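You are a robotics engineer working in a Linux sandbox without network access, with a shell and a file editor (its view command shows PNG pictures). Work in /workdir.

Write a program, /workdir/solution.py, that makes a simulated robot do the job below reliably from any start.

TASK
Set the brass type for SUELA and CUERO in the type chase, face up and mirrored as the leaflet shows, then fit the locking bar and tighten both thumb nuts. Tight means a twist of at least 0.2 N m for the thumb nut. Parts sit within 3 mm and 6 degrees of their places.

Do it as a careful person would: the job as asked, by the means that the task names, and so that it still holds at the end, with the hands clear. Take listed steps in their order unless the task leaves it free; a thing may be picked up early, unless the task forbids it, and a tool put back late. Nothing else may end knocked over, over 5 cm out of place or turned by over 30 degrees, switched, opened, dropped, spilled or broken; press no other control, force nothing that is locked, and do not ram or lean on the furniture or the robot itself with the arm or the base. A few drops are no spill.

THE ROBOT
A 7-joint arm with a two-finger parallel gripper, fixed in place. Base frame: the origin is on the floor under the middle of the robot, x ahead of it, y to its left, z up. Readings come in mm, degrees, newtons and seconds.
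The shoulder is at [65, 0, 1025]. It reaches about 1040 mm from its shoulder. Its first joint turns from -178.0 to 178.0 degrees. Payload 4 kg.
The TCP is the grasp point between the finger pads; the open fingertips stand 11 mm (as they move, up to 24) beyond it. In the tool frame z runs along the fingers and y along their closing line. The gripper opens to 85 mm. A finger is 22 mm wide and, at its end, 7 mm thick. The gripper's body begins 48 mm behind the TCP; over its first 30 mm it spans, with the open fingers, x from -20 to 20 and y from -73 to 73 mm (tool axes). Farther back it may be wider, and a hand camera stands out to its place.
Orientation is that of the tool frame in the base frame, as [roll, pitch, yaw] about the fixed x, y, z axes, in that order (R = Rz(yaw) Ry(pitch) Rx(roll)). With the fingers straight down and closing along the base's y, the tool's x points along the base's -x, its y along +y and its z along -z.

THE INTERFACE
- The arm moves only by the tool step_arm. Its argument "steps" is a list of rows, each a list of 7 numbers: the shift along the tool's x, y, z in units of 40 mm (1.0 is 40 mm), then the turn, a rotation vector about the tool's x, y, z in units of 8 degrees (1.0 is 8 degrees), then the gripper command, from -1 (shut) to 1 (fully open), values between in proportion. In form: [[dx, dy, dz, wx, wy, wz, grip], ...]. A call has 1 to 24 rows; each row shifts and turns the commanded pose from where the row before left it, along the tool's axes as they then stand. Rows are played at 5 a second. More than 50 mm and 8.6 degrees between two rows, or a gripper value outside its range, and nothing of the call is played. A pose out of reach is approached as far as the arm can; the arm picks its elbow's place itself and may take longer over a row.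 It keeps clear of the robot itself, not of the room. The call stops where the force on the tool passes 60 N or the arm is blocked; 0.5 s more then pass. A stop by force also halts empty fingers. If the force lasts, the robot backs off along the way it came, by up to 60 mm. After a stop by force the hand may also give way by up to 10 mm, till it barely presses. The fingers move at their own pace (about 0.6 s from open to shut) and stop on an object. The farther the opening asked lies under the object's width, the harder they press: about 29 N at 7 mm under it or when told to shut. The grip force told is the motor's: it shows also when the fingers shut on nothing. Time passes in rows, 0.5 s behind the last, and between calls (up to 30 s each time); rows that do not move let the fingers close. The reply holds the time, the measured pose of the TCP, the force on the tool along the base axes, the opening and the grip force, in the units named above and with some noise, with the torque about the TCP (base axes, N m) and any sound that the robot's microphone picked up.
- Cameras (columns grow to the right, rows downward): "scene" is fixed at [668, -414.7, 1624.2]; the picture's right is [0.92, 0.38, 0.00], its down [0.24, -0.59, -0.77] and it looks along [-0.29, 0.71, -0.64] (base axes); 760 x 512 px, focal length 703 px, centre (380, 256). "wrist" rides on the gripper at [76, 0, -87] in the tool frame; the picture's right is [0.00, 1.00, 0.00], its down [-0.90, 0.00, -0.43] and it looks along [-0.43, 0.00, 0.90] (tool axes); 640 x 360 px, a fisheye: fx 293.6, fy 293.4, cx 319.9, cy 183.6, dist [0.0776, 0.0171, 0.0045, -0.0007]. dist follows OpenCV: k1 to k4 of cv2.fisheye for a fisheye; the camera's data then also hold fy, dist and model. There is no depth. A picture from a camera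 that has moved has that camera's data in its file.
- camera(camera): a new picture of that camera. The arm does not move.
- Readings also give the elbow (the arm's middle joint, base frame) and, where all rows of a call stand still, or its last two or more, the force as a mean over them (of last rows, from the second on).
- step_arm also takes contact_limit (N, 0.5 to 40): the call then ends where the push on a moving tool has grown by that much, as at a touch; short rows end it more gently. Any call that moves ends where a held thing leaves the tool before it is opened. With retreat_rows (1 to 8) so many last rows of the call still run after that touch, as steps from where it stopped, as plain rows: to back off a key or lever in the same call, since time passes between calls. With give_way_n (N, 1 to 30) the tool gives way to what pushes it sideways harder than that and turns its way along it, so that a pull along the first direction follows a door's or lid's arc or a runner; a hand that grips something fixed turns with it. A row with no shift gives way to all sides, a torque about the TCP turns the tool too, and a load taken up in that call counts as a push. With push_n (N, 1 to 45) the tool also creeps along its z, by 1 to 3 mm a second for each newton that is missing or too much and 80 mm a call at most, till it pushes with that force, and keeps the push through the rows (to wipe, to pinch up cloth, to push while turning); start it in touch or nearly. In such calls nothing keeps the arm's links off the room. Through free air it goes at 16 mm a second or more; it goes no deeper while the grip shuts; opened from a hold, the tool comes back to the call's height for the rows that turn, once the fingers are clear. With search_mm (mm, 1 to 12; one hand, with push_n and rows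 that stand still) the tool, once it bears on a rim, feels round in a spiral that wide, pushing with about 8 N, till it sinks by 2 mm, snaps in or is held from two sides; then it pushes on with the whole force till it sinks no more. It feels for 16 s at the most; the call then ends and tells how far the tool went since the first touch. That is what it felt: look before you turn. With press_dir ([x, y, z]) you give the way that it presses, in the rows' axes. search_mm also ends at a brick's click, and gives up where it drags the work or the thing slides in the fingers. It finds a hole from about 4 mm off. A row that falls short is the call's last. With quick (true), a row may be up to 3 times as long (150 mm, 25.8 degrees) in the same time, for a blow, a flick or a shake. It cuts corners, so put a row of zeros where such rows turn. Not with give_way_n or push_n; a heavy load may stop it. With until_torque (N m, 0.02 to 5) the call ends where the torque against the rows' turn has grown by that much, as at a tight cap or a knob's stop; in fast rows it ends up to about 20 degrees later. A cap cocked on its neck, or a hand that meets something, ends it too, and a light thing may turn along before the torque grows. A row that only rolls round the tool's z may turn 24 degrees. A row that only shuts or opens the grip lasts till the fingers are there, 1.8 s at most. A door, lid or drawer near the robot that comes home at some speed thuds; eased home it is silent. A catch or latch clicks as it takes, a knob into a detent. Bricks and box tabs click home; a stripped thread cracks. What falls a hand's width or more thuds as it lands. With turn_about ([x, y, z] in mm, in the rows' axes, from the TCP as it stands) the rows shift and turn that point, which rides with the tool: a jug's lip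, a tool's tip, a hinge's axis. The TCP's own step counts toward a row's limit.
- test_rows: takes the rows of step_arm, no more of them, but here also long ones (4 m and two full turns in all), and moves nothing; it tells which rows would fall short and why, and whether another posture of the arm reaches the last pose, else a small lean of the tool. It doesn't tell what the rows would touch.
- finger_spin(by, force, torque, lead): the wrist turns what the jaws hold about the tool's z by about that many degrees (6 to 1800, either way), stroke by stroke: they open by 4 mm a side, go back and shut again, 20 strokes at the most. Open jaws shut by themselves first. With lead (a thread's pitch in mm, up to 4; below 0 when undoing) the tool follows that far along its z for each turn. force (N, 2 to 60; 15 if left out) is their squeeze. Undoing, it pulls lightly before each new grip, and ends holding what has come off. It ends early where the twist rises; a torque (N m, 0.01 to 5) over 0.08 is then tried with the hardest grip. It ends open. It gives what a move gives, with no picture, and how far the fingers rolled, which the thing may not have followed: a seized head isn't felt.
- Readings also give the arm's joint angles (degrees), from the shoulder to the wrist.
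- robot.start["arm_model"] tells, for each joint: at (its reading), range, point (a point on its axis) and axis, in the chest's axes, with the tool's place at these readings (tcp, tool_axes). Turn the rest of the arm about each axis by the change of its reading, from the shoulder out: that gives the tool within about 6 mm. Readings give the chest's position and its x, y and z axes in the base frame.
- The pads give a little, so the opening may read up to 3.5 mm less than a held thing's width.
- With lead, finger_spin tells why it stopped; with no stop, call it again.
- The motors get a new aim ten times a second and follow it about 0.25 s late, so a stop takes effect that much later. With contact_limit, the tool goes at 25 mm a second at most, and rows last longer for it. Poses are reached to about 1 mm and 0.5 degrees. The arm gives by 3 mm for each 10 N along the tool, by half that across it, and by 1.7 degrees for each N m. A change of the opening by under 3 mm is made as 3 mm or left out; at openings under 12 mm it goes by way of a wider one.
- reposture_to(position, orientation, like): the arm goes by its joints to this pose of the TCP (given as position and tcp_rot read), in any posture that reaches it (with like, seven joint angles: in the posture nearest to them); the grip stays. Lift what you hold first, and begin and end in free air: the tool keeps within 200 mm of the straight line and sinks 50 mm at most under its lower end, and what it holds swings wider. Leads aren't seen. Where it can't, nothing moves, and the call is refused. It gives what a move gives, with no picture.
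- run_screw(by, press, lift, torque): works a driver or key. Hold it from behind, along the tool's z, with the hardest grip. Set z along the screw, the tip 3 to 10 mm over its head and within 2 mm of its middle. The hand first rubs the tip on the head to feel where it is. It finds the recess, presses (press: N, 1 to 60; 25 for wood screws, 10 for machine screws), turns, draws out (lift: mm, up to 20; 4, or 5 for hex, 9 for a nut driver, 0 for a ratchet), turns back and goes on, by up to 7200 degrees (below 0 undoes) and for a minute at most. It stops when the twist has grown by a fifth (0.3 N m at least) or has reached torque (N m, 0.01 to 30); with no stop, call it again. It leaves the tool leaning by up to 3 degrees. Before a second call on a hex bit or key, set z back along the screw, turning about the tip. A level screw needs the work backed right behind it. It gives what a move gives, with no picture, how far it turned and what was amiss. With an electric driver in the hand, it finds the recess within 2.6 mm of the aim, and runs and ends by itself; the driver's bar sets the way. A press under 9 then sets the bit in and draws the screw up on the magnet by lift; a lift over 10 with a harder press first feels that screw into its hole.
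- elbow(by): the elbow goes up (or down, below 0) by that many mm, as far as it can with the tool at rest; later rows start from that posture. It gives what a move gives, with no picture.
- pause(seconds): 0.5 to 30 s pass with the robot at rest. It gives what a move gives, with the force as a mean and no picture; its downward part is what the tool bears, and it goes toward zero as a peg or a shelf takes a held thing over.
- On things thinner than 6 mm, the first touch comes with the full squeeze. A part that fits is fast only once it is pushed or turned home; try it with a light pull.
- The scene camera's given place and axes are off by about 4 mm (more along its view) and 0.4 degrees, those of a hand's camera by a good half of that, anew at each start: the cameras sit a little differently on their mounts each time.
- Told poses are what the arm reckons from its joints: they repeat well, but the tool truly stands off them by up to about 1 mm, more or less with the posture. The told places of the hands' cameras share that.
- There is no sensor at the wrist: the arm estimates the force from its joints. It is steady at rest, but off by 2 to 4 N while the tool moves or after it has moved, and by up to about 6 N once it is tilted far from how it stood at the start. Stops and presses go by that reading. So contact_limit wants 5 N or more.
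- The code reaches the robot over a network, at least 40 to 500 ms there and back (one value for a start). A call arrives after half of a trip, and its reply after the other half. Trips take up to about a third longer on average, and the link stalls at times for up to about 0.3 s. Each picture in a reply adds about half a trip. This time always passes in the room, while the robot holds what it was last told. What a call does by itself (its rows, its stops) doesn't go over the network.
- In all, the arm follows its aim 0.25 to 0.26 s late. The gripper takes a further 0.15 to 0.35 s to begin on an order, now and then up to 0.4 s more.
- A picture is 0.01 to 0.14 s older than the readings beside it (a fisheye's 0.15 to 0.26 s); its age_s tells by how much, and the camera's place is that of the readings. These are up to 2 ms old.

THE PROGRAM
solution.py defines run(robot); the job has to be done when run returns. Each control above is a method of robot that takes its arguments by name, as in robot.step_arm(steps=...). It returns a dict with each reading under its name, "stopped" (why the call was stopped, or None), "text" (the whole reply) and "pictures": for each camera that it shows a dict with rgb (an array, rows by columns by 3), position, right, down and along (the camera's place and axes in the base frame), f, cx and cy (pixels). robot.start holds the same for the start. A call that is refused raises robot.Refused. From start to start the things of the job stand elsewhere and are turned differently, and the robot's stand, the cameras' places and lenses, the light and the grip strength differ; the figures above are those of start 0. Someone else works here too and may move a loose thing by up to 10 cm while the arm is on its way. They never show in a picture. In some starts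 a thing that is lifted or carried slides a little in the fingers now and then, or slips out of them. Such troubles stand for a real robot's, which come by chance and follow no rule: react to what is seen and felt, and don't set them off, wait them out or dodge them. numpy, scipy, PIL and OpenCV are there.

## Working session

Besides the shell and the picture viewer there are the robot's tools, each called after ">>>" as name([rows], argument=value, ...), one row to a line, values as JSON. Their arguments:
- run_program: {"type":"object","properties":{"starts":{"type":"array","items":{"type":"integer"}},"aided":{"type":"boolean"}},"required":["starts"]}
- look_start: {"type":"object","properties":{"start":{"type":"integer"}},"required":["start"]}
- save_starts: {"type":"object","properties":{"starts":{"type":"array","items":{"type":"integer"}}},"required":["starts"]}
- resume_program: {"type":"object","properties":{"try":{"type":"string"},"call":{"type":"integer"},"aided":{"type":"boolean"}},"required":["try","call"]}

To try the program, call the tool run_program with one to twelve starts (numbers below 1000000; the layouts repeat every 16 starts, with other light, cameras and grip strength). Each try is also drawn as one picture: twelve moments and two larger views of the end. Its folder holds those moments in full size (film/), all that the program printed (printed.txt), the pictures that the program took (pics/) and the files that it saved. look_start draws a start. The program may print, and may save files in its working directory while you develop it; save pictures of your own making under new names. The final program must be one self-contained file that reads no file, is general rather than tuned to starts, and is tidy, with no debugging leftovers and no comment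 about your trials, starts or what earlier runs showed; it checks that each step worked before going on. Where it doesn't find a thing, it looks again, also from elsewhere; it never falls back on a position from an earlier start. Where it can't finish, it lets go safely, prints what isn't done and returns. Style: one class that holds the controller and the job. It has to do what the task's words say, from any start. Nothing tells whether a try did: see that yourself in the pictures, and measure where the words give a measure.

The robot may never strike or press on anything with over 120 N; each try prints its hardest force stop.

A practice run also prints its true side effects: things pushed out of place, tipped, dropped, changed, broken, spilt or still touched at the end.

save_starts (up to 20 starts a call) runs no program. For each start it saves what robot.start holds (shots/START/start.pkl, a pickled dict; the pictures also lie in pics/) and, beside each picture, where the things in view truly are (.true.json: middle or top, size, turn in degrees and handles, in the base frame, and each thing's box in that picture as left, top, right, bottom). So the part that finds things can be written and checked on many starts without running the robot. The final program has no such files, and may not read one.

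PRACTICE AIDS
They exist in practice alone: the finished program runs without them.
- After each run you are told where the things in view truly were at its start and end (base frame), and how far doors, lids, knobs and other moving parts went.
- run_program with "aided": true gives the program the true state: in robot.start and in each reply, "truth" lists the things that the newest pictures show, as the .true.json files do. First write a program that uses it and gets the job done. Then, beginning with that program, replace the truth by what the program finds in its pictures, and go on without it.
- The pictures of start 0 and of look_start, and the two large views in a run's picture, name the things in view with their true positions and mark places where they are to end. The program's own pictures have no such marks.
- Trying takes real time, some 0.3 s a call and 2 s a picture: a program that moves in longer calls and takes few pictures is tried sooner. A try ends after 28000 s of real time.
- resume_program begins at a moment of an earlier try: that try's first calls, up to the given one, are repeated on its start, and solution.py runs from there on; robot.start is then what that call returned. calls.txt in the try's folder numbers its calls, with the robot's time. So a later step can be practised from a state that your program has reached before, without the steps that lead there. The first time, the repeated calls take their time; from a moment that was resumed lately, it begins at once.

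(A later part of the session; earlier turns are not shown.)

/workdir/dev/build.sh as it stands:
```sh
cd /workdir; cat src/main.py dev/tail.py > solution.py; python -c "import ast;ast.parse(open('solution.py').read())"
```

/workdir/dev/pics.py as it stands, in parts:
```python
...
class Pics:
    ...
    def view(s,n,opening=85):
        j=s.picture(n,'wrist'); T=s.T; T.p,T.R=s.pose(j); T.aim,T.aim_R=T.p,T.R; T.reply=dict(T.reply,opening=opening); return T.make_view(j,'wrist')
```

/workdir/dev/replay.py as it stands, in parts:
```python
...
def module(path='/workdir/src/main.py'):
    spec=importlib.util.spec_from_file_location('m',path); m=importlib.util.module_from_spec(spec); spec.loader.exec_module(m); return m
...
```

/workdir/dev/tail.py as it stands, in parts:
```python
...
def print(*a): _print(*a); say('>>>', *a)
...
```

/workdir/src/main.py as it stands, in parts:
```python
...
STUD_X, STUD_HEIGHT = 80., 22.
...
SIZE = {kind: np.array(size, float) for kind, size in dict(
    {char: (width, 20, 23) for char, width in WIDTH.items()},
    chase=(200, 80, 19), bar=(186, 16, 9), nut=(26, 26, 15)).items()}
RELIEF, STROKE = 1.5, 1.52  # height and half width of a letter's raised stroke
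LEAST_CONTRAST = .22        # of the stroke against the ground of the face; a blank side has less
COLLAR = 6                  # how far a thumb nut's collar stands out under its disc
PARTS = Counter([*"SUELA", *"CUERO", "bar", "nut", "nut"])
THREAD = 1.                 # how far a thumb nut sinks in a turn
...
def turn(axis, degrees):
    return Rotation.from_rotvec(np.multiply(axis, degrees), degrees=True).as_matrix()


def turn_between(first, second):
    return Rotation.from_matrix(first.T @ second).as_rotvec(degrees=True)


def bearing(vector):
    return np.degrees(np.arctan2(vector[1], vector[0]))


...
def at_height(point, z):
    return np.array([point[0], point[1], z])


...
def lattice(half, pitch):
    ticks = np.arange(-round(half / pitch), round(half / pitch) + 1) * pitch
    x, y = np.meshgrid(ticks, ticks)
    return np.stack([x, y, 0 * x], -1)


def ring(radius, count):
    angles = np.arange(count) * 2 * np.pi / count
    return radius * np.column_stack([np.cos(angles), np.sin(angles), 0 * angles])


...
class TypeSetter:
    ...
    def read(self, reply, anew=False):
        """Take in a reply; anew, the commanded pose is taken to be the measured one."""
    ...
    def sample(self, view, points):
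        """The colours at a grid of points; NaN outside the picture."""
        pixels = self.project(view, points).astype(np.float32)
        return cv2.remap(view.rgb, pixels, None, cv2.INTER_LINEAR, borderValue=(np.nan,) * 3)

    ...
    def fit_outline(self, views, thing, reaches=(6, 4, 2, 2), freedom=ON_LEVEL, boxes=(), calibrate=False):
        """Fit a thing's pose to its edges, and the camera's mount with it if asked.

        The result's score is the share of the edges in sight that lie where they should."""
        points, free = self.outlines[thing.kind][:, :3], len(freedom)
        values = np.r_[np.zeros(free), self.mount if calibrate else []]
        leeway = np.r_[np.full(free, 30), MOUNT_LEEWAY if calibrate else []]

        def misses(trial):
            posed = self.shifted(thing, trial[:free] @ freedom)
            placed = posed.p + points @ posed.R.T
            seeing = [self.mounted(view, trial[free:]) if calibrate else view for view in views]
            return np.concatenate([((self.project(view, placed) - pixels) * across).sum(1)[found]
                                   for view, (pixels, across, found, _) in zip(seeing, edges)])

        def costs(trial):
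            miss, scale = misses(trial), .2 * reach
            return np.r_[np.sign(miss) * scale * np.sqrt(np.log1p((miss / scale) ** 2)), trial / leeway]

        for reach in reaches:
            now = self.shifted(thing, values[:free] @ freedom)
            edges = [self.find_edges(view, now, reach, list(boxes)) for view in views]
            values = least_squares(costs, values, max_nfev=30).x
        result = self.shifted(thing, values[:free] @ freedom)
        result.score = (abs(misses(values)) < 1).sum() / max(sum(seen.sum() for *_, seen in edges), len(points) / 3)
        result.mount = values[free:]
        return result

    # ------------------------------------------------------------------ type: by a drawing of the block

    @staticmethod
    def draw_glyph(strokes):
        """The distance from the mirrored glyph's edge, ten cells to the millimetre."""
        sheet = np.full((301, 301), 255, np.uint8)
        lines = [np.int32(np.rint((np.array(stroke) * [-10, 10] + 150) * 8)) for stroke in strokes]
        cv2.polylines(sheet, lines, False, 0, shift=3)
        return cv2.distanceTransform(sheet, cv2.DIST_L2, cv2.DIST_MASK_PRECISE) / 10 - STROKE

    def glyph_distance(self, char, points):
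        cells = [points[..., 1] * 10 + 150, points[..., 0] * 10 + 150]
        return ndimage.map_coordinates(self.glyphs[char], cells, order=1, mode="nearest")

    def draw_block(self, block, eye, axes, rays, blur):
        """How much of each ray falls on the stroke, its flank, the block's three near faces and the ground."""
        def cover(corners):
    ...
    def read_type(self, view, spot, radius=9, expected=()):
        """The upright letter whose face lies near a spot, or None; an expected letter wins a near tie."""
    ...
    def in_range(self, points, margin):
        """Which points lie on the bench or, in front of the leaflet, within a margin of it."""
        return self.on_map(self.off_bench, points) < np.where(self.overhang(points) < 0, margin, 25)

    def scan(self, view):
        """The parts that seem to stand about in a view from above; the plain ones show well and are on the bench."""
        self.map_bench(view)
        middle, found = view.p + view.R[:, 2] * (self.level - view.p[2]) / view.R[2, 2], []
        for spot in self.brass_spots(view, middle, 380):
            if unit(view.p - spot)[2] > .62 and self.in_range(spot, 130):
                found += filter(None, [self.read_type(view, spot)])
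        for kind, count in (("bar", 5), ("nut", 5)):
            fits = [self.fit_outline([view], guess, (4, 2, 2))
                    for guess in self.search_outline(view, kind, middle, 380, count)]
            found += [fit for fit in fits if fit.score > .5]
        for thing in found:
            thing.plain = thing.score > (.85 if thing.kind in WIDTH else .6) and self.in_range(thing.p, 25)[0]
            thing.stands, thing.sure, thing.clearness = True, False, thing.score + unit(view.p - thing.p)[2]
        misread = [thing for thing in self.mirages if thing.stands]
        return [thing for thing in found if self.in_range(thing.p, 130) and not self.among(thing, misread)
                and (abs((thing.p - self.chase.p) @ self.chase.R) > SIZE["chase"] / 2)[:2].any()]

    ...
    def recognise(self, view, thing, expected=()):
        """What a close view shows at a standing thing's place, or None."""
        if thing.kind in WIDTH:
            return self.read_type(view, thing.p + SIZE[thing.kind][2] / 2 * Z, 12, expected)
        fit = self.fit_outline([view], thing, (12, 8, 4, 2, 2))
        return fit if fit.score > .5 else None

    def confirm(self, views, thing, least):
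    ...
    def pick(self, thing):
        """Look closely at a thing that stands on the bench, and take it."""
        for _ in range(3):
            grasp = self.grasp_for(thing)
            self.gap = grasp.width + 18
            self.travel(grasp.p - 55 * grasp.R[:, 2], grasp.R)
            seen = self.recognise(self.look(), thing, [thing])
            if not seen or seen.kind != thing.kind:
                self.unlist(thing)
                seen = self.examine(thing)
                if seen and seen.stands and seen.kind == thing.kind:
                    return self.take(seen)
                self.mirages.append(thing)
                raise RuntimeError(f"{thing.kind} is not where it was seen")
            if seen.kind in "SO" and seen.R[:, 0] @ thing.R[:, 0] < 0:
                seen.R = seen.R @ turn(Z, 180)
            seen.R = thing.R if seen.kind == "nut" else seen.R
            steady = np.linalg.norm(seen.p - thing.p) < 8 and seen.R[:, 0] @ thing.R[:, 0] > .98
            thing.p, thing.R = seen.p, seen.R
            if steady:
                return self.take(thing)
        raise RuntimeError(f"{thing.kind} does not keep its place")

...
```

View /tmp/v.png

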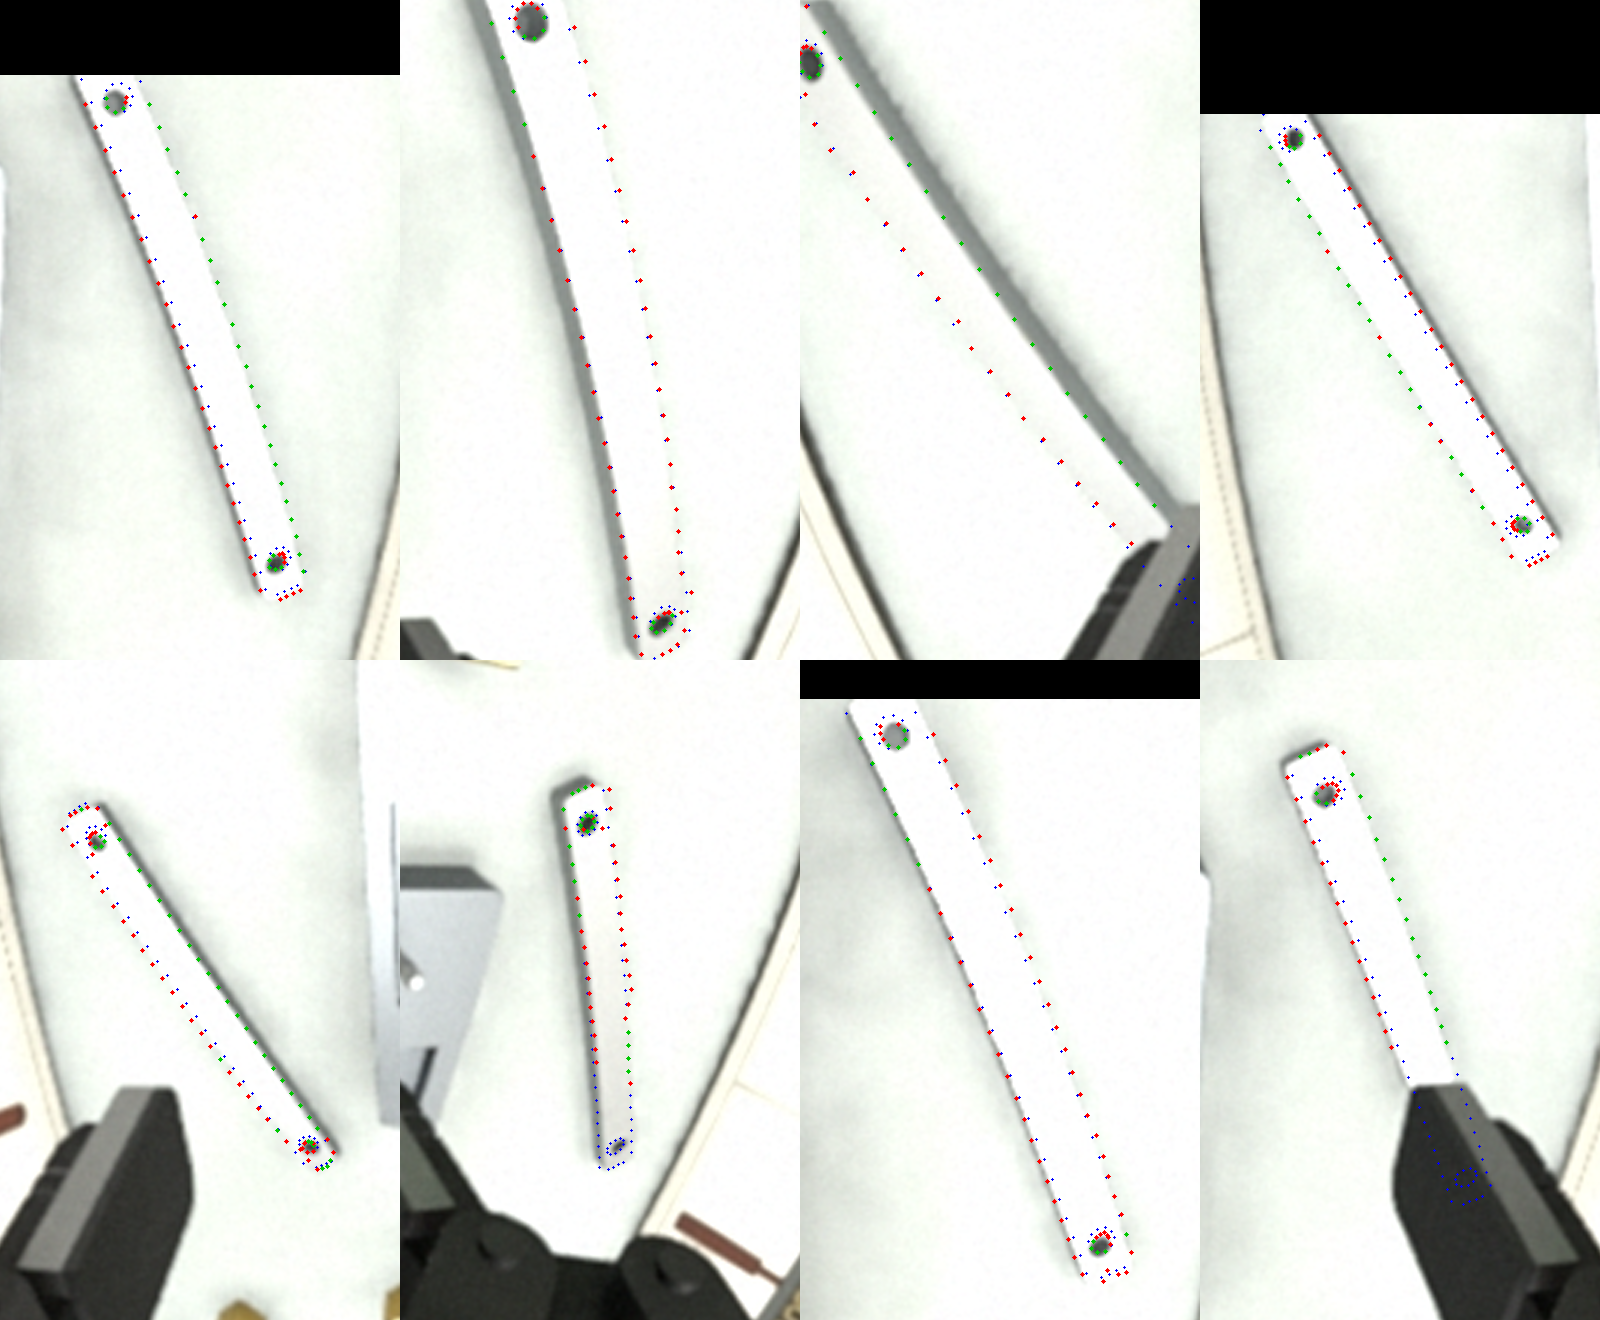

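```bash
cd /workdir; cat > /tmp/h.py <<'E'
import sys; sys.path.insert(0,'/workdir/dev')
from pics import *
from scipy import ndimage
import itertools, time
m=module(); Z=m.Z
def by_holes(self,view,middle,half):
    top=m.SIZE['bar'][2]
    grid=m.at_height(middle,self.level+top)+m.lattice(half,1)
    light=np.log(np.nan_to_num(self.sample(view,grid)).mean(2)+3)
    _,_,stats,cells=cv2.connectedComponentsWithStats(np.uint8(ndimage.black_tophat(light,11)>.2))
    holes=grid[0,0]+np.insert(cells,2,0,axis=1)[(stats[:,2:4].min(1)>4)&(stats[:,2:4].max(1)<12)]
    holes=holes[self.in_range(holes,130)] if len(holes) else holes
    out=[]
    for one,other in itertools.combinations(holes,2):
        d=np.linalg.norm(one-other)
        if abs(d-160)<4:
            bar=m.Record(kind='bar',p=(one+other)/2-top/2*Z,R=m.turn(Z,m.bearing(one-other)))
            strip=np.log(self.sample(view,np.linspace(one,other,81)[None,4:-4])[0].mean(1)+3)
            bar.rough=np.nan_to_num(abs(strip[3:]-strip[:-3]).max(),nan=9); bar.d=d; bar.bright=np.exp(np.median(strip))
            if bar.rough<.3:
                f=self.fit_outline([view],bar,(2,2)); bar.score=f.score
                out.append(bar)
    return out,len(holes)
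if __name__=='__main__':
    run=sys.argv[1]; P=Pics(run,m); T=P.T
    for n in P.ns[1:int(sys.argv[2])]:
        v=P.view(n); mid=v.p+v.R[:,2]*(T.level-v.p[2])/v.R[2,2]
        t=time.time(); out,k=by_holes(T,v,mid,380)
        for b in out: print(run,n,k,b.p,round(m.bearing(b.R[:,0])%180,1),'d %.1f rough %.2f bright %.0f score %.2f'%(b.d,b.rough,b.bright,b.score),'t %.2f'%(time.time()-t))
E
python3 /tmp/h.py 033_start112 80
```

```text
033_start112 6 61 [238.08 325.05 744.5 ] 132.2 d 156.2 rough 0.26 bright 41 score 0.08 t 0.16
033_start112 6 61 [544.7 343.3 744.5] 54.6 d 156.1 rough 0.18 bright 240 score 0.19 t 0.16
033_start112 6 61 [436.12 657.71 744.5 ] 161.7 d 160.3 rough 0.01 bright 257 score 0.49 t 0.16
033_start112 13 21 [436.14 658.12 744.5 ] 161.9 d 160.5 rough 0.02 bright 257 score 0.18 t 0.08
033_start112 41 26 [ 28.94 433.29 744.5 ] 134.2 d 159.5 rough 0.26 bright 45 score 0.10 t 0.14
033_start112 41 26 [ 57.78 451.24 744.5 ] 109.6 d 159.5 rough 0.28 bright 43 score 0.09 t 0.14
033_start112 45 40 [108.88 419.06 744.5 ] 117.7 d 163.4 rough 0.29 bright 47 score 0.06 t 0.23
033_start112 45 40 [ 87.45 493.2  744.5 ] 120.8 d 163.8 rough 0.21 bright 52 score 0.20 t 0.23
033_start112 45 40 [ 81.75 509.22 744.5 ] 126.0 d 156.0 rough 0.26 bright 56 score 0.17 t 0.23
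033_start112 45 40 [ 93.58 514.21 744.5 ] 134.8 d 163.8 rough 0.25 bright 54 score 0.14 t 0.23
033_start112 45 40 [435.64 657.33 744.5 ] 161.5 d 159.7 rough 0.01 bright 258 score 0.31 t 0.23
033_start112 49 36 [435.85 657.63 744.5 ] 161.7 d 160.4 rough 0.01 bright 258 score 0.36 t 0.12
033_start112 53 54 [365.92 187.92 744.5 ] 135.1 d 160.6 rough 0.25 bright 44 score 0.04 t 0.10
033_start112 61 51 [612.16  -4.07 744.5 ] 135.0 d 163.1 rough 0.17 bright 58 score 0.04 t 0.19
033_start112 61 51 [611.78  73.35 744.5 ] 90.3 d 158.6 rough 0.30 bright 241 score 0.10 t 0.19
033_start112 61 51 [369.18  93.42 744.5 ] 118.7 d 157.3 rough 0.28 bright 45 score 0.07 t 0.19
033_start112 61 51 [400.55  95.17 744.5 ] 152.1 d 158.1 rough 0.24 bright 49 score 0.05 t 0.19
033_start112 61 51 [396.06 130.03 744.5 ] 2.5 d 161.4 rough 0.29 bright 51 score 0.06 t 0.19
033_start112 65 43 [421.94  65.44 744.5 ] 100.8 d 157.4 rough 0.27 bright 47 score 0.04 t 0.10
033_start112 69 52 [195.27 272.63 744.5 ] 139.1 d 158.9 rough 0.29 bright 37 score 0.04 t 0.16
033_start112 69 52 [397.52 297.53 744.5 ] 4.8 d 158.3 rough 0.06 bright 231 score 0.11 t 0.16
033_start112 69 52 [392.45 321.41 744.5 ] 22.4 d 159.7 rough 0.12 bright 218 score 0.14 t 0.16
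033_start112 73 54 [188.46 303.76 744.5 ] 128.7 d 163.5 rough 0.26 bright 43 score 0.07 t 0.20
033_start112 73 54 [398.85 303.88 744.5 ] 15.4 d 158.4 rough 0.10 bright 243 score 0.13 t 0.20
033_start112 73 54 [393.55 317.68 744.5 ] 26.1 d 158.3 rough 0.26 bright 240 score 0.11 t 0.20
033_start112 73 54 [435.59 657.88 744.5 ] 161.9 d 160.3 rough 0.02 bright 246 score 0.33 t 0.20
033_start112 77 53 [380.07 322.05 744.5 ] 15.2 d 156.5 rough 0.07 bright 253 score 0.10 t 0.21
033_start112 77 53 [247.52 359.98 744.5 ] 134.3 d 163.3 rough 0.19 bright 62 score 0.20 t 0.21
033_start112 77 53 [378.39 357.36 744.5 ] 169.1 d 157.2 rough 0.08 bright 255 score 0.07 t 0.21
033_start112 77 53 [382.49 363.06 744.5 ] 173.6 d 163.6 rough 0.09 bright 255 score 0.07 t 0.21
033_start112 77 53 [436.35 657.68 744.5 ] 161.9 d 160.7 rough 0.02 bright 244 score 0.25 t 0.21
033_start112 81 39 [ 71.31 424.54 744.5 ] 111.4 d 161.6 rough 0.20 bright 41 score 0.09 t 0.13
033_start112 81 39 [-38.05 485.74 744.5 ] 127.5 d 161.1 rough 0.27 bright 38 score 0.09 t 0.13
033_start112 85 26 [392.93 458.77 744.5 ] 6.2 d 162.3 rough 0.24 bright 256 score 0.10 t 0.09
033_start112 89 45 [524.63 409.59 744.5 ] 42.4 d 160.3 rough 0.06 bright 256 score 0.17 t 0.09
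033_start112 93 41 [522.58 411.66 744.5 ] 45.5 d 156.7 rough 0.06 bright 255 score 0.09 t 0.16
033_start112 93 41 [403.81 563.14 744.5 ] 150.5 d 156.8 rough 0.13 bright 233 score 0.10 t 0.16
033_start112 93 41 [435.7  657.57 744.5 ] 161.9 d 160.6 rough 0.01 bright 258 score 0.17 t 0.16
033_start112 103 27 [952.94 531.04 744.5 ] 20.4 d 158.8 rough 0.22 bright 258 score 0.14 t 0.11
033_start112 126 25 [435.97 657.56 744.5 ] 161.6 d 160.1 rough 0.05 bright 258 score 0.35 t 0.09
033_start112 130 39 [335.56 756.96 744.5 ] 107.8 d 158.0 rough 0.18 bright 254 score 0.10 t 0.11
033_start112 136 33 [269.23 248.45 744.5 ] 136.0 d 159.9 rough 0.29 bright 59 score 0.13 t 0.16
033_start112 136 33 [277.51 259.63 744.5 ] 146.0 d 158.7 rough 0.23 bright 62 score 0.03 t 0.16
033_start112 136 33 [435.8  658.32 744.5 ] 161.9 d 160.2 rough 0.02 bright 238 score 0.69 t 0.16
033_start112 155 10 [381.71 356.89 744.5 ] 155.5 d 160.1 rough 0.10 bright 257 score 0.16 t 0.08
033_start112 166 35 [ 29.92 429.81 744.5 ] 132.4 d 163.9 rough 0.24 bright 49 score 0.12 t 0.12
033_start112 169 35 [ 73.27 406.07 744.5 ] 135.0 d 163.3 rough 0.27 bright 50 score 0.07 t 0.22
033_start112 169 35 [ 88.12 434.64 744.5 ] 158.1 d 156.5 rough 0.29 bright 50 score 0.11 t 0.22
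033_start112 169 35 [ 58.73 480.31 744.5 ] 137.2 d 158.3 rough 0.24 bright 55 score 0.12 t 0.22
033_start112 169 35 [ 72.   492.26 744.5 ] 124.2 d 159.1 rough 0.27 bright 53 score 0.13 t 0.22
033_start112 169 35 [ 89.4  507.26 744.5 ] 140.8 d 160.5 rough 0.25 bright 56 score 0.19 t 0.22
033_start112 169 35 [435.84 657.43 744.5 ] 161.6 d 159.8 rough 0.01 bright 258 score 0.19 t 0.22
033_start112 173 39 [436.02 657.57 744.5 ] 161.6 d 160.3 rough 0.01 bright 258 score 0.15 t 0.11
033_start112 183 43 [480.53  36.11 744.5 ] 78.7 d 157.2 rough 0.19 bright 57 score 0.09 t 0.13
033_start112 183 43 [502.94 105.94 744.5 ] 135.3 d 157.6 rough 0.26 bright 69 score 0.13 t 0.13
033_start112 187 43 [336.8  176.95 744.5 ] 173.5 d 159.5 rough 0.24 bright 54 score 0.03 t 0.11
033_start112 187 43 [699.88 178.94 744.5 ] 5.2 d 158.5 rough 0.25 bright 257 score 0.12 t 0.11
033_start112 190 44 [455.15 153.   744.5 ] 134.6 d 163.3 rough 0.18 bright 58 score 0.08 t 0.16
033_start112 190 44 [406.76 296.88 744.5 ] 13.2 d 160.5 rough 0.13 bright 221 score 0.10 t 0.16
033_start112 190 44 [393.62 320.11 744.5 ] 23.6 d 158.4 rough 0.13 bright 211 score 0.09 t 0.16
033_start112 193 60 [122.1  343.39 744.5 ] 136.5 d 156.8 rough 0.30 bright 35 score 0.04 t 0.14
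033_start112 193 60 [435.8 657.8 744.5] 161.9 d 160.2 rough 0.02 bright 257 score 0.20 t 0.14
033_start112 197 43 [379.69 322.72 744.5 ] 15.1 d 156.2 rough 0.04 bright 256 score 0.07 t 0.18
033_start112 197 43 [377.98 357.65 744.5 ] 169.3 d 156.9 rough 0.06 bright 257 score 0.07 t 0.18
033_start112 197 43 [382.08 363.13 744.5 ] 173.6 d 163.4 rough 0.08 bright 257 score 0.07 t 0.18
033_start112 197 43 [436.09 657.54 744.5 ] 161.9 d 160.7 rough 0.02 bright 250 score 0.22 t 0.18
033_start112 200 37 [ 70.72 423.32 744.5 ] 112.7 d 161.0 rough 0.22 bright 37 score 0.09 t 0.12
033_start112 200 37 [ 74.39 423.97 744.5 ] 115.2 d 162.8 rough 0.27 bright 38 score 0.09 t 0.12
033_start112 204 32 [380.34 605.08 744.5 ] 104.8 d 159.2 rough 0.10 bright 239 score 0.08 t 0.10
033_start112 207 43 [227.71 301.97 744.5 ] 90.4 d 159.6 rough 0.25 bright 56 score 0.26 t 0.11
033_start112 207 43 [524.59 409.76 744.5 ] 42.5 d 159.9 rough 0.07 bright 257 score 0.17 t 0.11
033_start112 210 45 [522.31 412.02 744.5 ] 45.5 d 156.6 rough 0.06 bright 256 score 0.10 t 0.13
033_start112 210 45 [435.68 657.65 744.5 ] 161.8 d 160.2 rough 0.01 bright 258 score 0.19 t 0.13
033_start112 214 36 [520.24 446.28 744.5 ] 151.7 d 161.6 rough 0.19 bright 245 score 0.09 t 0.12
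033_start112 217 29 [683.9  209.06 744.5 ] 131.7 d 163.3 rough 0.14 bright 241 score 0.08 t 0.14
033_start112 217 29 [384.56 317.26 744.5 ] 3.8 d 161.5 rough 0.08 bright 221 score 0.16 t 0.14
033_start112 225 28 [245.63 232.43 744.5 ] 143.6 d 160.2 rough 0.20 bright 37 score 0.05 t 0.11
033_start112 228 43 [195.99 298.12 744.5 ] 156.3 d 159.0 rough 0.24 bright 50 score 0.07 t 0.11
033_start112 233 47 [215.18 479.16 744.5 ] 85.2 d 161.7 rough 0.21 bright 239 score 0.11 t 0.10
033_start112 237 31 [129.81 356.05 744.5 ] 154.5 d 159.9 rough 0.30 bright 33 score 0.00 t 0.11
033_start112 237 31 [127.2  420.04 744.5 ] 127.2 d 159.1 rough 0.27 bright 34 score 0.11 t 0.11
033_start112 289 44 [271.38 248.2  744.5 ] 136.6 d 156.4 rough 0.26 bright 58 score 0.09 t 0.21
033_start112 289 44 [279.75 260.14 744.5 ] 126.4 d 163.2 rough 0.28 bright 62 score 0.05 t 0.21
033_start112 289 44 [288.06 271.27 744.5 ] 136.1 d 157.4 rough 0.23 bright 61 score 0.03 t 0.21
033_start112 289 44 [290.44 274.14 744.5 ] 133.4 d 158.1 rough 0.23 bright 61 score 0.00 t 0.21
033_start112 289 44 [213.03 315.8  744.5 ] 156.7 d 158.6 rough 0.26 bright 47 score 0.07 t 0.21
033_start112 289 44 [435.19 657.77 744.5 ] 162.1 d 160.1 rough 0.02 bright 234 score 0.69 t 0.21
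033_start112 298 25 [ 82.35 469.96 744.5 ] 5.9 d 156.2 rough 0.19 bright 22 score 0.00 t 0.12
033_start112 298 25 [435.95 657.67 744.5 ] 161.6 d 160.2 rough 0.04 bright 257 score 0.47 t 0.12
033_start112 301 40 [335.93 756.78 744.5 ] 107.7 d 157.3 rough 0.17 bright 256 score 0.12 t 0.09
033_start112 305 42 [180.23 403.78 744.5 ] 121.2 d 159.4 rough 0.28 bright 51 score 0.08 t 0.11
033_start112 305 42 [376.99 426.77 744.5 ] 24.7 d 160.9 rough 0.16 bright 246 score 0.11 t 0.11
033_start112 311 27 [ 38.23 441.25 744.5 ] 143.7 d 158.2 rough 0.29 bright 48 score 0.15 t 0.14
033_start112 311 27 [ 55.74 477.64 744.5 ] 93.7 d 158.2 rough 0.29 bright 53 score 0.07 t 0.14
033_start112 314 41 [ 60.22 423.88 744.5 ] 138.9 d 163.8 rough 0.27 bright 47 score 0.12 t 0.15
033_start112 314 41 [-10.84 493.77 744.5 ] 138.4 d 161.9 rough 0.22 bright 51 score 0.11 t 0.15
033_start112 314 41 [435.58 657.07 744.5 ] 161.6 d 159.9 rough 0.01 bright 258 score 0.45 t 0.15
033_start112 318 43 [107.73 448.66 744.5 ] 141.4 d 156.7 rough 0.28 bright 60 score 0.08 t 0.13
033_start112 318 43 [435.49 657.91 744.5 ] 161.6 d 160.2 rough 0.01 bright 258 score 0.09 t 0.13
033_start112 321 39 [329.53 235.46 744.5 ] 158.0 d 163.3 rough 0.21 bright 48 score 0.12 t 0.11
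033_start112 327 52 [367.73  92.82 744.5 ] 144.8 d 158.2 rough 0.28 bright 48 score 0.09 t 0.19
033_start112 327 52 [378.42 109.63 744.5 ] 159.1 d 161.3 rough 0.27 bright 48 score 0.05 t 0.19
033_start112 327 52 [377.28 113.36 744.5 ] 161.3 d 156.6 rough 0.22 bright 49 score 0.12 t 0.19
033_start112 327 52 [394.7  117.93 744.5 ] 173.1 d 162.7 rough 0.26 bright 50 score 0.06 t 0.19
033_start112 327 52 [383.92 141.87 744.5 ] 2.4 d 161.8 rough 0.29 bright 51 score 0.09 t 0.19
033_start112 331 44 [700.29 179.14 744.5 ] 4.9 d 158.8 rough 0.24 bright 257 score 0.12 t 0.12
033_start112 334 46 [303.09 219.07 744.5 ] 86.3 d 162.8 rough 0.26 bright 57 score 0.13 t 0.14
033_start112 334 46 [394.2 319.2 744.5] 24.2 d 158.0 rough 0.15 bright 220 score 0.11 t 0.14
```

```bash
cd /workdir; cat > /tmp/h.py <<'E'
import sys; sys.path.insert(0,'/workdir/dev')
from pics import *
from scipy import ndimage
import itertools, time
m=module(); Z=m.Z
def by_holes(self,view,middle,half):
    top=m.SIZE['bar'][2]
    grid=m.at_height(middle,self.level+top)+m.lattice(half,1)
    light=np.nan_to_num(self.sample(view,grid)).mean(2)
    _,_,stats,cells=cv2.connectedComponentsWithStats(np.uint8(ndimage.black_tophat(light,11)>45))
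    holes=grid[0,0]+np.insert(cells,2,0,axis=1)[(stats[:,2:4].min(1)>4)&(stats[:,2:4].max(1)<12)]
    face=np.vstack([np.outer(np.arange(-73,74),m.X)]+[m.ring(6.3,16)+x*m.X for x in (-80,80)])
    out=[]
    for one,other in itertools.combinations(holes,2):
        d=np.linalg.norm(one-other)
        if abs(d-160)<3:
            bar=m.Record(kind='bar',p=(one+other)/2-top/2*Z,R=m.turn(Z,m.bearing(one-other)))
            s=np.nan_to_num(self.sample(view,((one+other)/2+face@bar.R.T)[None])[0].mean(1))
            bar.low=s.min(); bar.lowstrip=s[:147].min(); bar.d=d; bar.bright=np.median(s)
            if bar.low>150:
                f=self.fit_outline([view],bar,(2,2)); bar.score=f.score
                out.append(bar)
    return out,len(holes)
if __name__=='__main__':
    run=sys.argv[1]; P=Pics(run,m); T=P.T
    for n in P.ns[1:int(sys.argv[2])]:
        v=P.view(n); mid=v.p+v.R[:,2]*(T.level-v.p[2])/v.R[2,2]
        t=time.time(); out,k=by_holes(T,v,mid,380)
        for b in out: print(run,n,k,b.p,round(m.bearing(b.R[:,0])%180,1),'d %.1f low %.0f %.0f bright %.0f score %.2f'%(b.d,b.low,b.lowstrip,b.bright,b.score),'t %.2f'%(time.time()-t),T.in_range(b.p,25))
E
python3 /tmp/h.py 033_start112 140
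```

```text
033_start112 6 43 [436.13 657.7  744.5 ] 161.7 d 160.4 low 252 252 bright 255 score 0.49 t 0.11 [ True]
033_start112 13 14 [436.14 658.12 744.5 ] 161.9 d 160.5 low 238 243 bright 254 score 0.18 t 0.10 [ True]
033_start112 45 23 [435.63 657.29 744.5 ] 161.6 d 159.7 low 252 252 bright 255 score 0.31 t 0.09 [ True]
033_start112 49 22 [435.84 657.66 744.5 ] 161.7 d 160.5 low 222 251 bright 255 score 0.36 t 0.10 [ True]
033_start112 73 13 [435.58 657.94 744.5 ] 161.9 d 160.3 low 218 229 bright 243 score 0.33 t 0.11 [ True]
033_start112 77 17 [436.23 657.75 744.5 ] 161.9 d 160.5 low 210 224 bright 241 score 0.25 t 0.11 [ True]
033_start112 89 31 [400.28 611.97 744.5 ] 119.8 d 161.6 low 170 190 bright 222 score 0.10 t 0.11 [ True]
033_start112 93 30 [435.73 657.55 744.5 ] 161.9 d 160.7 low 251 251 bright 255 score 0.17 t 0.12 [ True]
033_start112 126 17 [435.95 657.53 744.5 ] 161.6 d 160.1 low 223 232 bright 254 score 0.35 t 0.10 [ True]
033_start112 130 10 [335.67 757.26 744.5 ] 107.7 d 158.2 low 158 165 bright 246 score 0.10 t 0.10 [ True]
033_start112 136 11 [435.86 658.36 744.5 ] 161.9 d 160.1 low 216 230 bright 235 score 0.69 t 0.12 [ True]
033_start112 169 36 [435.79 657.35 744.5 ] 161.6 d 159.9 low 252 252 bright 255 score 0.17 t 0.12 [ True]
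033_start112 173 25 [436.06 657.57 744.5 ] 161.6 d 160.2 low 242 252 bright 255 score 0.15 t 0.11 [ True]
033_start112 193 13 [435.78 657.77 744.5 ] 162.0 d 160.2 low 236 246 bright 254 score 0.15 t 0.11 [ True]
033_start112 197 18 [436.09 657.55 744.5 ] 161.9 d 160.5 low 207 228 bright 247 score 0.22 t 0.11 [ True]
033_start112 210 27 [435.68 657.65 744.5 ] 161.8 d 160.2 low 251 251 bright 255 score 0.19 t 0.10 [ True]
033_start112 289 10 [435.19 657.8  744.5 ] 162.1 d 159.9 low 220 223 bright 231 score 0.69 t 0.10 [ True]
033_start112 298 17 [435.91 657.72 744.5 ] 161.6 d 160.3 low 215 226 bright 254 score 0.47 t 0.10 [ True]
033_start112 314 29 [435.58 657.14 744.5 ] 161.6 d 159.8 low 252 252 bright 255 score 0.45 t 0.11 [ True]
033_start112 318 22 [435.48 657.87 744.5 ] 161.6 d 160.4 low 244 252 bright 254 score 0.09 t 0.11 [ True]
033_start112 337 13 [435.84 657.75 744.5 ] 161.9 d 160.0 low 233 245 bright 254 score 0.16 t 0.10 [ True]
033_start112 340 15 [436.56 657.81 744.5 ] 161.9 d 160.9 low 227 240 bright 253 score 0.12 t 0.10 [ True]
033_start112 353 26 [405.89 561.63 744.5 ] 149.7 d 162.4 low 199 199 bright 245 score 0.05 t 0.13 [ True]
033_start112 353 26 [436.1  657.64 744.5 ] 161.7 d 160.4 low 252 252 bright 255 score 0.09 t 0.13 [ True]
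033_start112 370 19 [435.92 657.66 744.5 ] 161.7 d 160.5 low 252 252 bright 255 score 0.14 t 0.09 [ True]
033_start112 376 16 [435.77 657.51 744.5 ] 161.6 d 160.5 low 220 230 bright 254 score 0.41 t 0.11 [ True]
033_start112 379 16 [435.85 657.84 744.5 ] 161.6 d 160.4 low 206 217 bright 254 score 0.53 t 0.10 [ True]
033_start112 430 8 [435.06 657.77 744.5 ] 162.0 d 160.0 low 197 205 bright 211 score 0.74 t 0.09 [ True]
033_start112 438 15 [435.81 657.74 744.5 ] 161.6 d 160.4 low 216 229 bright 254 score 0.38 t 0.11 [ True]
033_start112 455 30 [435.51 657.56 744.5 ] 161.6 d 159.8 low 251 253 bright 255 score 0.42 t 0.11 [ True]
033_start112 458 21 [435.77 657.75 744.5 ] 161.6 d 160.4 low 233 251 bright 255 score 0.31 t 0.09 [ True]
033_start112 477 15 [435.38 657.67 744.5 ] 161.8 d 160.0 low 232 240 bright 253 score 0.24 t 0.11 [ True]
033_start112 480 15 [436.18 657.9  744.5 ] 162.0 d 160.7 low 232 246 bright 254 score 0.12 t 0.11 [ True]
033_start112 493 29 [435.84 657.43 744.5 ] 161.7 d 160.4 low 251 251 bright 255 score 0.11 t 0.11 [ True]
033_start112 515 15 [435.79 657.77 744.5 ] 161.6 d 160.6 low 206 218 bright 254 score 0.44 t 0.08 [ True]
033_start112 518 16 [435.7  657.76 744.5 ] 161.8 d 160.5 low 205 218 bright 254 score 0.41 t 0.11 [ True]
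033_start112 537 10 [435.48 658.19 744.5 ] 161.9 d 160.0 low 207 218 bright 223 score 0.74 t 0.08 [ True]
033_start112 546 23 [436.04 657.75 744.5 ] 161.6 d 160.5 low 235 250 bright 255 score 0.35 t 0.09 [ True]
```

```bash
cd /workdir; python3 - <<'E'
s=open('src/main.py').read()
s=s.replace('''LEAST_CONTRAST = .22        # of the stroke against the ground of the face; a blank side has less
''','''LEAST_CONTRAST = .22        # of the stroke against the ground of the face; a blank side has less
GLARE = 200                 # brightness from which the bar's top may no longer show against a white bench
''')
s=s.replace('''        result.mount = values[free:]
        return result
''','''        result.mount = values[free:]
        return result

    def bars_in_glare(self, view, middle, half):
        """Bars round a place whose edges are lost in glare: two dark holes in an otherwise white top."""
        grid = at_height(middle, self.level + SIZE["bar"][2]) + lattice(half, 1)
        dark = ndimage.black_tophat(np.nan_to_num(self.sample(view, grid)).mean(2), 11) > 45
        _, _, extents, cells = cv2.connectedComponentsWithStats(np.uint8(dark))
        holes = grid[0, 0] + np.insert(cells, 2, 0, axis=1)[(abs(extents[:, 2:4] - 8) < 4).all(1)]
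        top = np.vstack([np.outer(np.arange(7 - STUD_X, STUD_X - 6), X), ring(6.3, 16) - STUD_X * X,
                         ring(6.3, 16) + STUD_X * X])
        bars = []
        for one, other in itertools.combinations(holes, 2):
            if abs(np.linalg.norm(one - other) - 2 * STUD_X) < 2:
                p, R = (one + other) / 2, turn(Z, bearing(one - other))
                if (self.sample(view, p + top[None] @ R.T).mean(2) > GLARE).all():
                    bars.append(Record(kind="bar", p=p - SIZE["bar"][2] / 2 * Z, R=R, score=.65))
        return bars
''')
s=s.replace('''            found += [fit for fit in fits if fit.score > .5]
        for thing in found:''','''            found += [fit for fit in fits if fit.score > .5]
        found += self.bars_in_glare(view, middle, 380)
        for thing in found:''')
s=s.replace('''            return self.read_type(view, thing.p + SIZE[thing.kind][2] / 2 * Z, 12, expected)
        fit =''','''            return self.read_type(view, thing.p + SIZE[thing.kind][2] / 2 * Z, 12, expected)
        if thing.kind == "bar" and (bars := self.bars_in_glare(view, thing.p, 110)):
            return bars[0]
        fit =''')
s=s.replace('''            if seen.kind in "SO" and seen.R[:, 0] @ thing.R[:, 0] < 0:''','''            if seen.kind in ("S", "O", "bar") and seen.R[:, 0] @ thing.R[:, 0] < 0:''')
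open('src/main.py','w').write(s)
E
diff dev/main_v032.py src/main.py; cat dev/build.sh; cat dev/tail.py
cat > /tmp/h2.py <<'E'
import sys; sys.path.insert(0,'/workdir/dev')
from pics import *
m=module()
for run in sys.argv[1:]:
    try: P=Pics(run,m)
    except Exception as e: print(run,'x',repr(e)); continue
    T=P.T; out=[]
    for n in P.ns[1:90]:
        v=P.view(n); mid=v.p+v.R[:,2]*(T.level-v.p[2])/v.R[2,2]
        for b in T.bars_in_glare(v,mid,380): out.append((n,np.round(b.p[:2]).tolist(),round(m.bearing(b.R[:,0])%180),np.round((b.p-T.chase.p)@T.chase.R)[:2].tolist()))
    print(run,len(P.ns),out[:14],flush=True)
E
(python3 /tmp/h2.py $(ls runs | grep -E '^032') > /tmp/h2a.txt &  python3 /tmp/h2.py $(ls runs | grep -E '^033') > /tmp/h2b.txt; wait); cat /tmp/h2a.txt /tmp/h2b.txt
```

```text
41a42
> GLARE = 200                 # brightness from which the bar's top may no longer show against a white bench
464a466,481
>     def bars_in_glare(self, view, middle, half):
>         """Bars round a place whose edges are lost in glare: two dark holes in an otherwise white top."""
>         grid = at_height(middle, self.level + SIZE["bar"][2]) + lattice(half, 1)
>         dark = ndimage.black_tophat(np.nan_to_num(self.sample(view, grid)).mean(2), 11) > 45
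>         _, _, extents, cells = cv2.connectedComponentsWithStats(np.uint8(dark))
>         holes = grid[0, 0] + np.insert(cells, 2, 0, axis=1)[(abs(extents[:, 2:4] - 8) < 4).all(1)]
>         top = np.vstack([np.outer(np.arange(7 - STUD_X, STUD_X - 6), X), ring(6.3, 16) - STUD_X * X,
>                          ring(6.3, 16) + STUD_X * X])
>         bars = []
>         for one, other in itertools.combinations(holes, 2):
>             if abs(np.linalg.norm(one - other) - 2 * STUD_X) < 2:
>                 p, R = (one + other) / 2, turn(Z, bearing(one - other))
>                 if (self.sample(view, p + top[None] @ R.T).mean(2) > GLARE).all():
>                     bars.append(Record(kind="bar", p=p - SIZE["bar"][2] / 2 * Z, R=R, score=.65))
>         return bars
> 
830a848
>         found += self.bars_in_glare(view, middle, 380)
896a915,916
>         if thing.kind == "bar" and (bars := self.bars_in_glare(view, thing.p, 110)):
>             return bars[0]
1049c1069
<             if seen.kind in "SO" and seen.R[:, 0] @ thing.R[:, 0] < 0:
---
>             if seen.kind in ("S", "O", "bar") and seen.R[:, 0] @ thing.R[:, 0] < 0:
cd /workdir; cat src/main.py dev/tail.py > solution.py; python -c "import ast;ast.parse(open('solution.py').read())"


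# ---- development only
import pickle as _pk, time as _time
np.set_printoptions(suppress=True, precision=2, linewidth=220)
_log = open('log.txt', 'w')
import builtins as _b
_print = _b.print
def say(*a): _print(*a, file=_log, flush=True)
class _Rec:
    def __init__(s, robot):
        s._r = robot; s.start = robot.start; s.Refused = robot.Refused; s.f = open('calls.pkl', 'wb'); s.n = 0; s.truth = robot.start.get('truth'); s.keep('start', {}, robot.start)
    def keep(s, name, kw, rep):
        r = dict(rep)
        if r.get('pictures'): r['pictures'] = {k: {**v, 'rgb': cv2.imencode('.png', v['rgb'])[1]} for k, v in r['pictures'].items()}
        _pk.dump((name, kw, r), s.f); s.f.flush()
        if r.get('truth'): s.truth = r['truth']
    def __getattr__(s, name):
        def call(**kw):
            rep = getattr(s._r, name)(**kw); s.n += 1; s.keep(name, kw, rep)
            if (rep.get('stopped') and 'as much as was asked' not in rep['stopped'] and 'torque grew' not in rep['stopped']) or 'out of reach' in rep['text'] or name == 'finger_spin' or 'search_mm' in kw or 'sound' in rep['text'] or 'heard' in rep['text']:
                say(f'   !{s.n} {name}', rep.get('position'), rep.get('opening'), ' | '.join(l for l in rep['text'].split('chest axes')[-1].split('\n')[1:] if l)[:260])
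            return rep
        return call
def _kind(t): n = t['name']; return n[7].upper() if 'letter' in n else 'bar' if 'bar' in n else 'nut' if 'nut' in n else None
def _fmt(T, x):
    if isinstance(x, Record) and hasattr(x, 'kind') and hasattr(x, 'R'):
        o = f"{x.kind}{x.p} y{bearing(x.R[:, 0]):.1f}" + (f" s{x.score:.2f}" if hasattr(x, 'score') else '')
        tt = [t for t in getattr(T.robot, 'truth', None) or [] if _kind(t) == x.kind]
        if tt:
            t = min(tt, key=lambda t: np.linalg.norm(x.p - t['centre'])); o += f" (err {np.round(x.p - t['centre'], 1)} {wrap(bearing(x.R[:, 0]) - t.get('yaw', 0)):.0f})"
        return o
    if isinstance(x, Record): return ''
    if isinstance(x, (tuple, list)): return ' '.join(_fmt(T, y) for y in x)
    if isinstance(x, (float, np.floating)): return f'{x:.2f}'
    return str(x)
def _trace(name, after):
    if not hasattr(TypeSetter, name): return
    f = getattr(TypeSetter, name)
    def g(T, *a, **k):
        r = f(T, *a, **k); say(f"{getattr(T.robot, 'n', 0)} t{T.reply['t']:.0f} {name}", after(T, a, r)); return r
    g.__name__ = name; setattr(TypeSetter, name, g)
_trace('calibrate', lambda T, a, r: f"{_fmt(T, T.chase)} level {T.level:.1f} mount {T.mount}")
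_trace('survey', lambda T, a, r: ' '.join(f'{t.kind}{t.clearness:.2f}' for t in T.loose) + f" missing {list(T.missing().elements())}")
_trace('suspects', lambda T, a, r: _fmt(T, r))
_trace('examine', lambda T, a, r: _fmt(T, r) + (f" stands {r.stands} z {r.R[:, 2]}" if r else ''))
_trace('recognise', lambda T, a, r: _fmt(T, r))
_trace("take", lambda T, a, r: f"held {T.held.p} final {T.held.final} lean {T.R[:, 2]} open {T.reply['opening']} F {T.reply['finger_force']} J {np.round(T.reply['joint angles'])}")
_trace('park', lambda T, a, r: _fmt(T, r) + f" z {r.R[:, 2]} lean {T.R[:, 2]} J {np.round(T.reply['joint angles'])}")
_trace('check_chase', lambda T, a, r: f"{r} {_fmt(T, T.chase)}")
def _inhand(T):
    tt = [t for t in T.robot.truth or [] if T.held and _kind(t) == T.held.kind]
    if not tt: return ''
    t = min(tt, key=lambda t: np.linalg.norm(T.p - t['centre'])); return f" TRUE slide {np.round((t['centre'] - T.p) @ T.R - T.held.p, 1)} tilt {t.get('tilt')}"
_trace('hover', lambda T, a, r: _inhand(T))
_trace('lower', lambda T, a, r: f"{_fmt(T, a)} -> {r} at {(T.p + T.R @ T.held.p - T.chase.p) @ T.chase.R} held {T.held.p} under {T.underside():.1f} F {T.reply['force']}")
def _nut(T):
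    tt = [t for t in T.robot.truth or [] if _kind(t) == 'nut']
    if not tt: return ''
    t = min(tt, key=lambda t: np.linalg.norm(T.p - t['centre'])); return f"nut {t['centre']} {t['yaw']}"
_trace('stroke', lambda T, a, r: f"{a[2]} {r[0]} {r[1]:.0f} {_nut(T)} F {T.reply['force']} J {np.round(T.reply['joint angles'])}")
_trace('press_on', lambda T, a, r: _fmt(T, r))
_fb = TypeSetter.fit_blocks
def _fit_blocks(T, *a, **k): T._last = _fb(T, *a, **k); return T._last
TypeSetter.fit_blocks = _fit_blocks
_trace('seated', lambda T, a, r: f"{a[1].kind} {r} packed {a[1].packed:.1f} " + ' '.join(f"{(f.p - T.chase.p) @ T.chase.R} yaw {turn_between(T.chase.R, f.R)[2]:.1f} s{f.score:.2f}" for f in T._last))
_trace('review_rows', lambda T, a, r: r)
_trace('set_letter', lambda T, a, r: f"===== {T.fitted[-1].kind} {T.fitted[-1].p}")
def print(*a): _print(*a); say('>>>', *a)
def run(robot):
    TypeSetter(_Rec(robot)).work()
032_start104 64 []
032_start105 98 [(6, [456.0, 512.0], 139, [-29.0, 121.0]), (234, [456.0, 512.0], 139, [-29.0, 121.0]), (267, [456.0, 511.0], 139, [-29.0, 120.0]), (315, [456.0, 511.0], 139, [-29.0, 120.0]), (362, [456.0, 511.0], 139, [-29.0, 121.0])]
032_start106 60 []
032_start107 49 [(6, [647.0, 430.0], 117, [112.0, 96.0])]
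032_start108 62 []
032_start109 114 [(51, [434.0, 400.0], 134, [-65.0, 74.0]), (207, [434.0, 400.0], 134, [-65.0, 74.0]), (288, [434.0, 400.0], 134, [-65.0, 74.0]), (353, [434.0, 400.0], 134, [-64.0, 74.0]), (526, [434.0, 400.0], 134, [-65.0, 74.0]), (529, [435.0, 399.0], 134, [-64.0, 74.0]), (601, [434.0, 399.0], 134, [-64.0, 74.0]), (604, [435.0, 399.0], 134, [-64.0, 73.0])]
032_start110 50 []
032_start111 49 [(47, [568.0, 243.0], 49, [141.0, 7.0])]
033_start112 340 [(6, [436.0, 658.0], 162, [-47.0, 109.0]), (13, [436.0, 658.0], 162, [-47.0, 109.0]), (45, [436.0, 657.0], 162, [-47.0, 108.0]), (49, [436.0, 658.0], 162, [-47.0, 108.0]), (73, [436.0, 658.0], 162, [-48.0, 108.0]), (77, [436.0, 658.0], 162, [-47.0, 109.0]), (93, [436.0, 658.0], 162, [-47.0, 108.0]), (126, [436.0, 658.0], 162, [-47.0, 108.0]), (136, [436.0, 658.0], 162, [-48.0, 109.0]), (169, [436.0, 657.0], 162, [-47.0, 108.0]), (173, [436.0, 658.0], 162, [-47.0, 108.0]), (193, [436.0, 658.0], 162, [-47.0, 108.0]), (197, [436.0, 658.0], 162, [-47.0, 108.0]), (210, [436.0, 658.0], 162, [-47.0, 108.0])]
033_start113 49 [(6, [452.0, 527.0], 134, [7.0, 75.0]), (19, [452.0, 527.0], 134, [7.0, 75.0])]
033_start114 49 []
033_start115 60 [(89, [547.0, 427.0], 154, [-4.0, 125.0])]
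033_start116 49 [(52, [543.0, 312.0], 66, [174.0, -11.0])]
033_start117 50 [(58, [365.0, 559.0], 132, [-78.0, 88.0])]
033_start118 61 [(6, [443.0, 525.0], 135, [3.0, 69.0])]
033_start119 50 [(6, [500.0, 479.0], 137, [76.0, 76.0]), (19, [501.0, 479.0], 137, [76.0, 77.0]), (50, [501.0, 480.0], 137, [75.0, 77.0])]
```

```bash
cd /workdir; python3 - <<'E'
s=open('src/main.py').read()
s=s.replace('''        if thing.kind == "bar" and (bars := self.bars_in_glare(view, thing.p, 110)):
            return bars[0]
        fit = self.fit_outline([view], thing, (12, 8, 4, 2, 2))
        return fit if fit.score > .5 else None
''','''        fits = [self.fit_outline([view], thing, (12, 8, 4, 2, 2))]
        if thing.kind == "bar":
            fits += self.bars_in_glare(view, thing.p, 110)
        return max((fit for fit in fits if fit.score > .5), key=lambda fit: fit.score, default=None)
''')
open('src/main.py','w').write(s)
E
cat > /tmp/h3.py <<'E'
import sys; sys.path.insert(0,'/workdir/dev')
from pics import *
m=module()
for run,ns in (('032_start105',[6,234,362]),('032_start107',[6]),('032_start109',[51,207,529]),('032_start111',[47]),('033_start113',[6,19]),('033_start115',[89]),('033_start116',[52]),('033_start117',[58]),('033_start118',[6]),('033_start119',[6,19,50])):
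    P=Pics(run,m); T=P.T
    for n in ns:
        v=P.view(n); mid=v.p+v.R[:,2]*(T.level-v.p[2])/v.R[2,2]
        for b in T.bars_in_glare(v,mid,380):
            f=T.fit_outline([v],b,(4,2,2)); print(run,n,'outline score %.2f'%f.score,(f.p-b.p)@b.R,'%.2f'%m.turn_between(b.R,f.R)[2])
E
python3 /tmp/h3.py; sh dev/build.sh
```

```text
032_start105 6 outline score 0.76 [-0.31  0.04  0.  ] -0.02
032_start105 234 outline score 0.78 [ 1.16 -0.02  0.  ] 0.01
032_start105 362 outline score 0.75 [-0.75 -0.06  0.  ] -0.04
032_start107 6 outline score 0.61 [-0.64 -0.02  0.  ] 0.27
032_start109 51 outline score 0.75 [ 0.08 -0.08  0.  ] -0.04
032_start109 207 outline score 0.78 [ 1.37 -0.22  0.  ] -0.06
032_start109 529 outline score 0.72 [ 1.26 -0.42  0.  ] 0.10
032_start111 47 outline score 0.56 [-1.67  1.06  0.  ] -0.74
033_start113 6 outline score 0.82 [-0.02 -0.01  0.  ] 0.04
033_start113 19 outline score 0.74 [0.33 0.07 0.  ] 0.03
033_start115 89 outline score 0.84 [-0.67 -0.09  0.  ] -0.05
033_start116 52 outline score 0.65 [-1.4  -0.41  0.  ] 0.43
033_start117 58 outline score 0.75 [-0.   -0.13  0.  ] 0.02
033_start118 6 outline score 0.78 [-0.15 -0.06  0.  ] -0.08
033_start119 6 outline score 0.70 [-0.42 -0.13  0.  ] 0.04
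033_start119 19 outline score 0.67 [-1.01 -0.26  0.  ] 0.03
033_start119 50 outline score 0.66 [1.15 0.3  0.  ] 0.43
```

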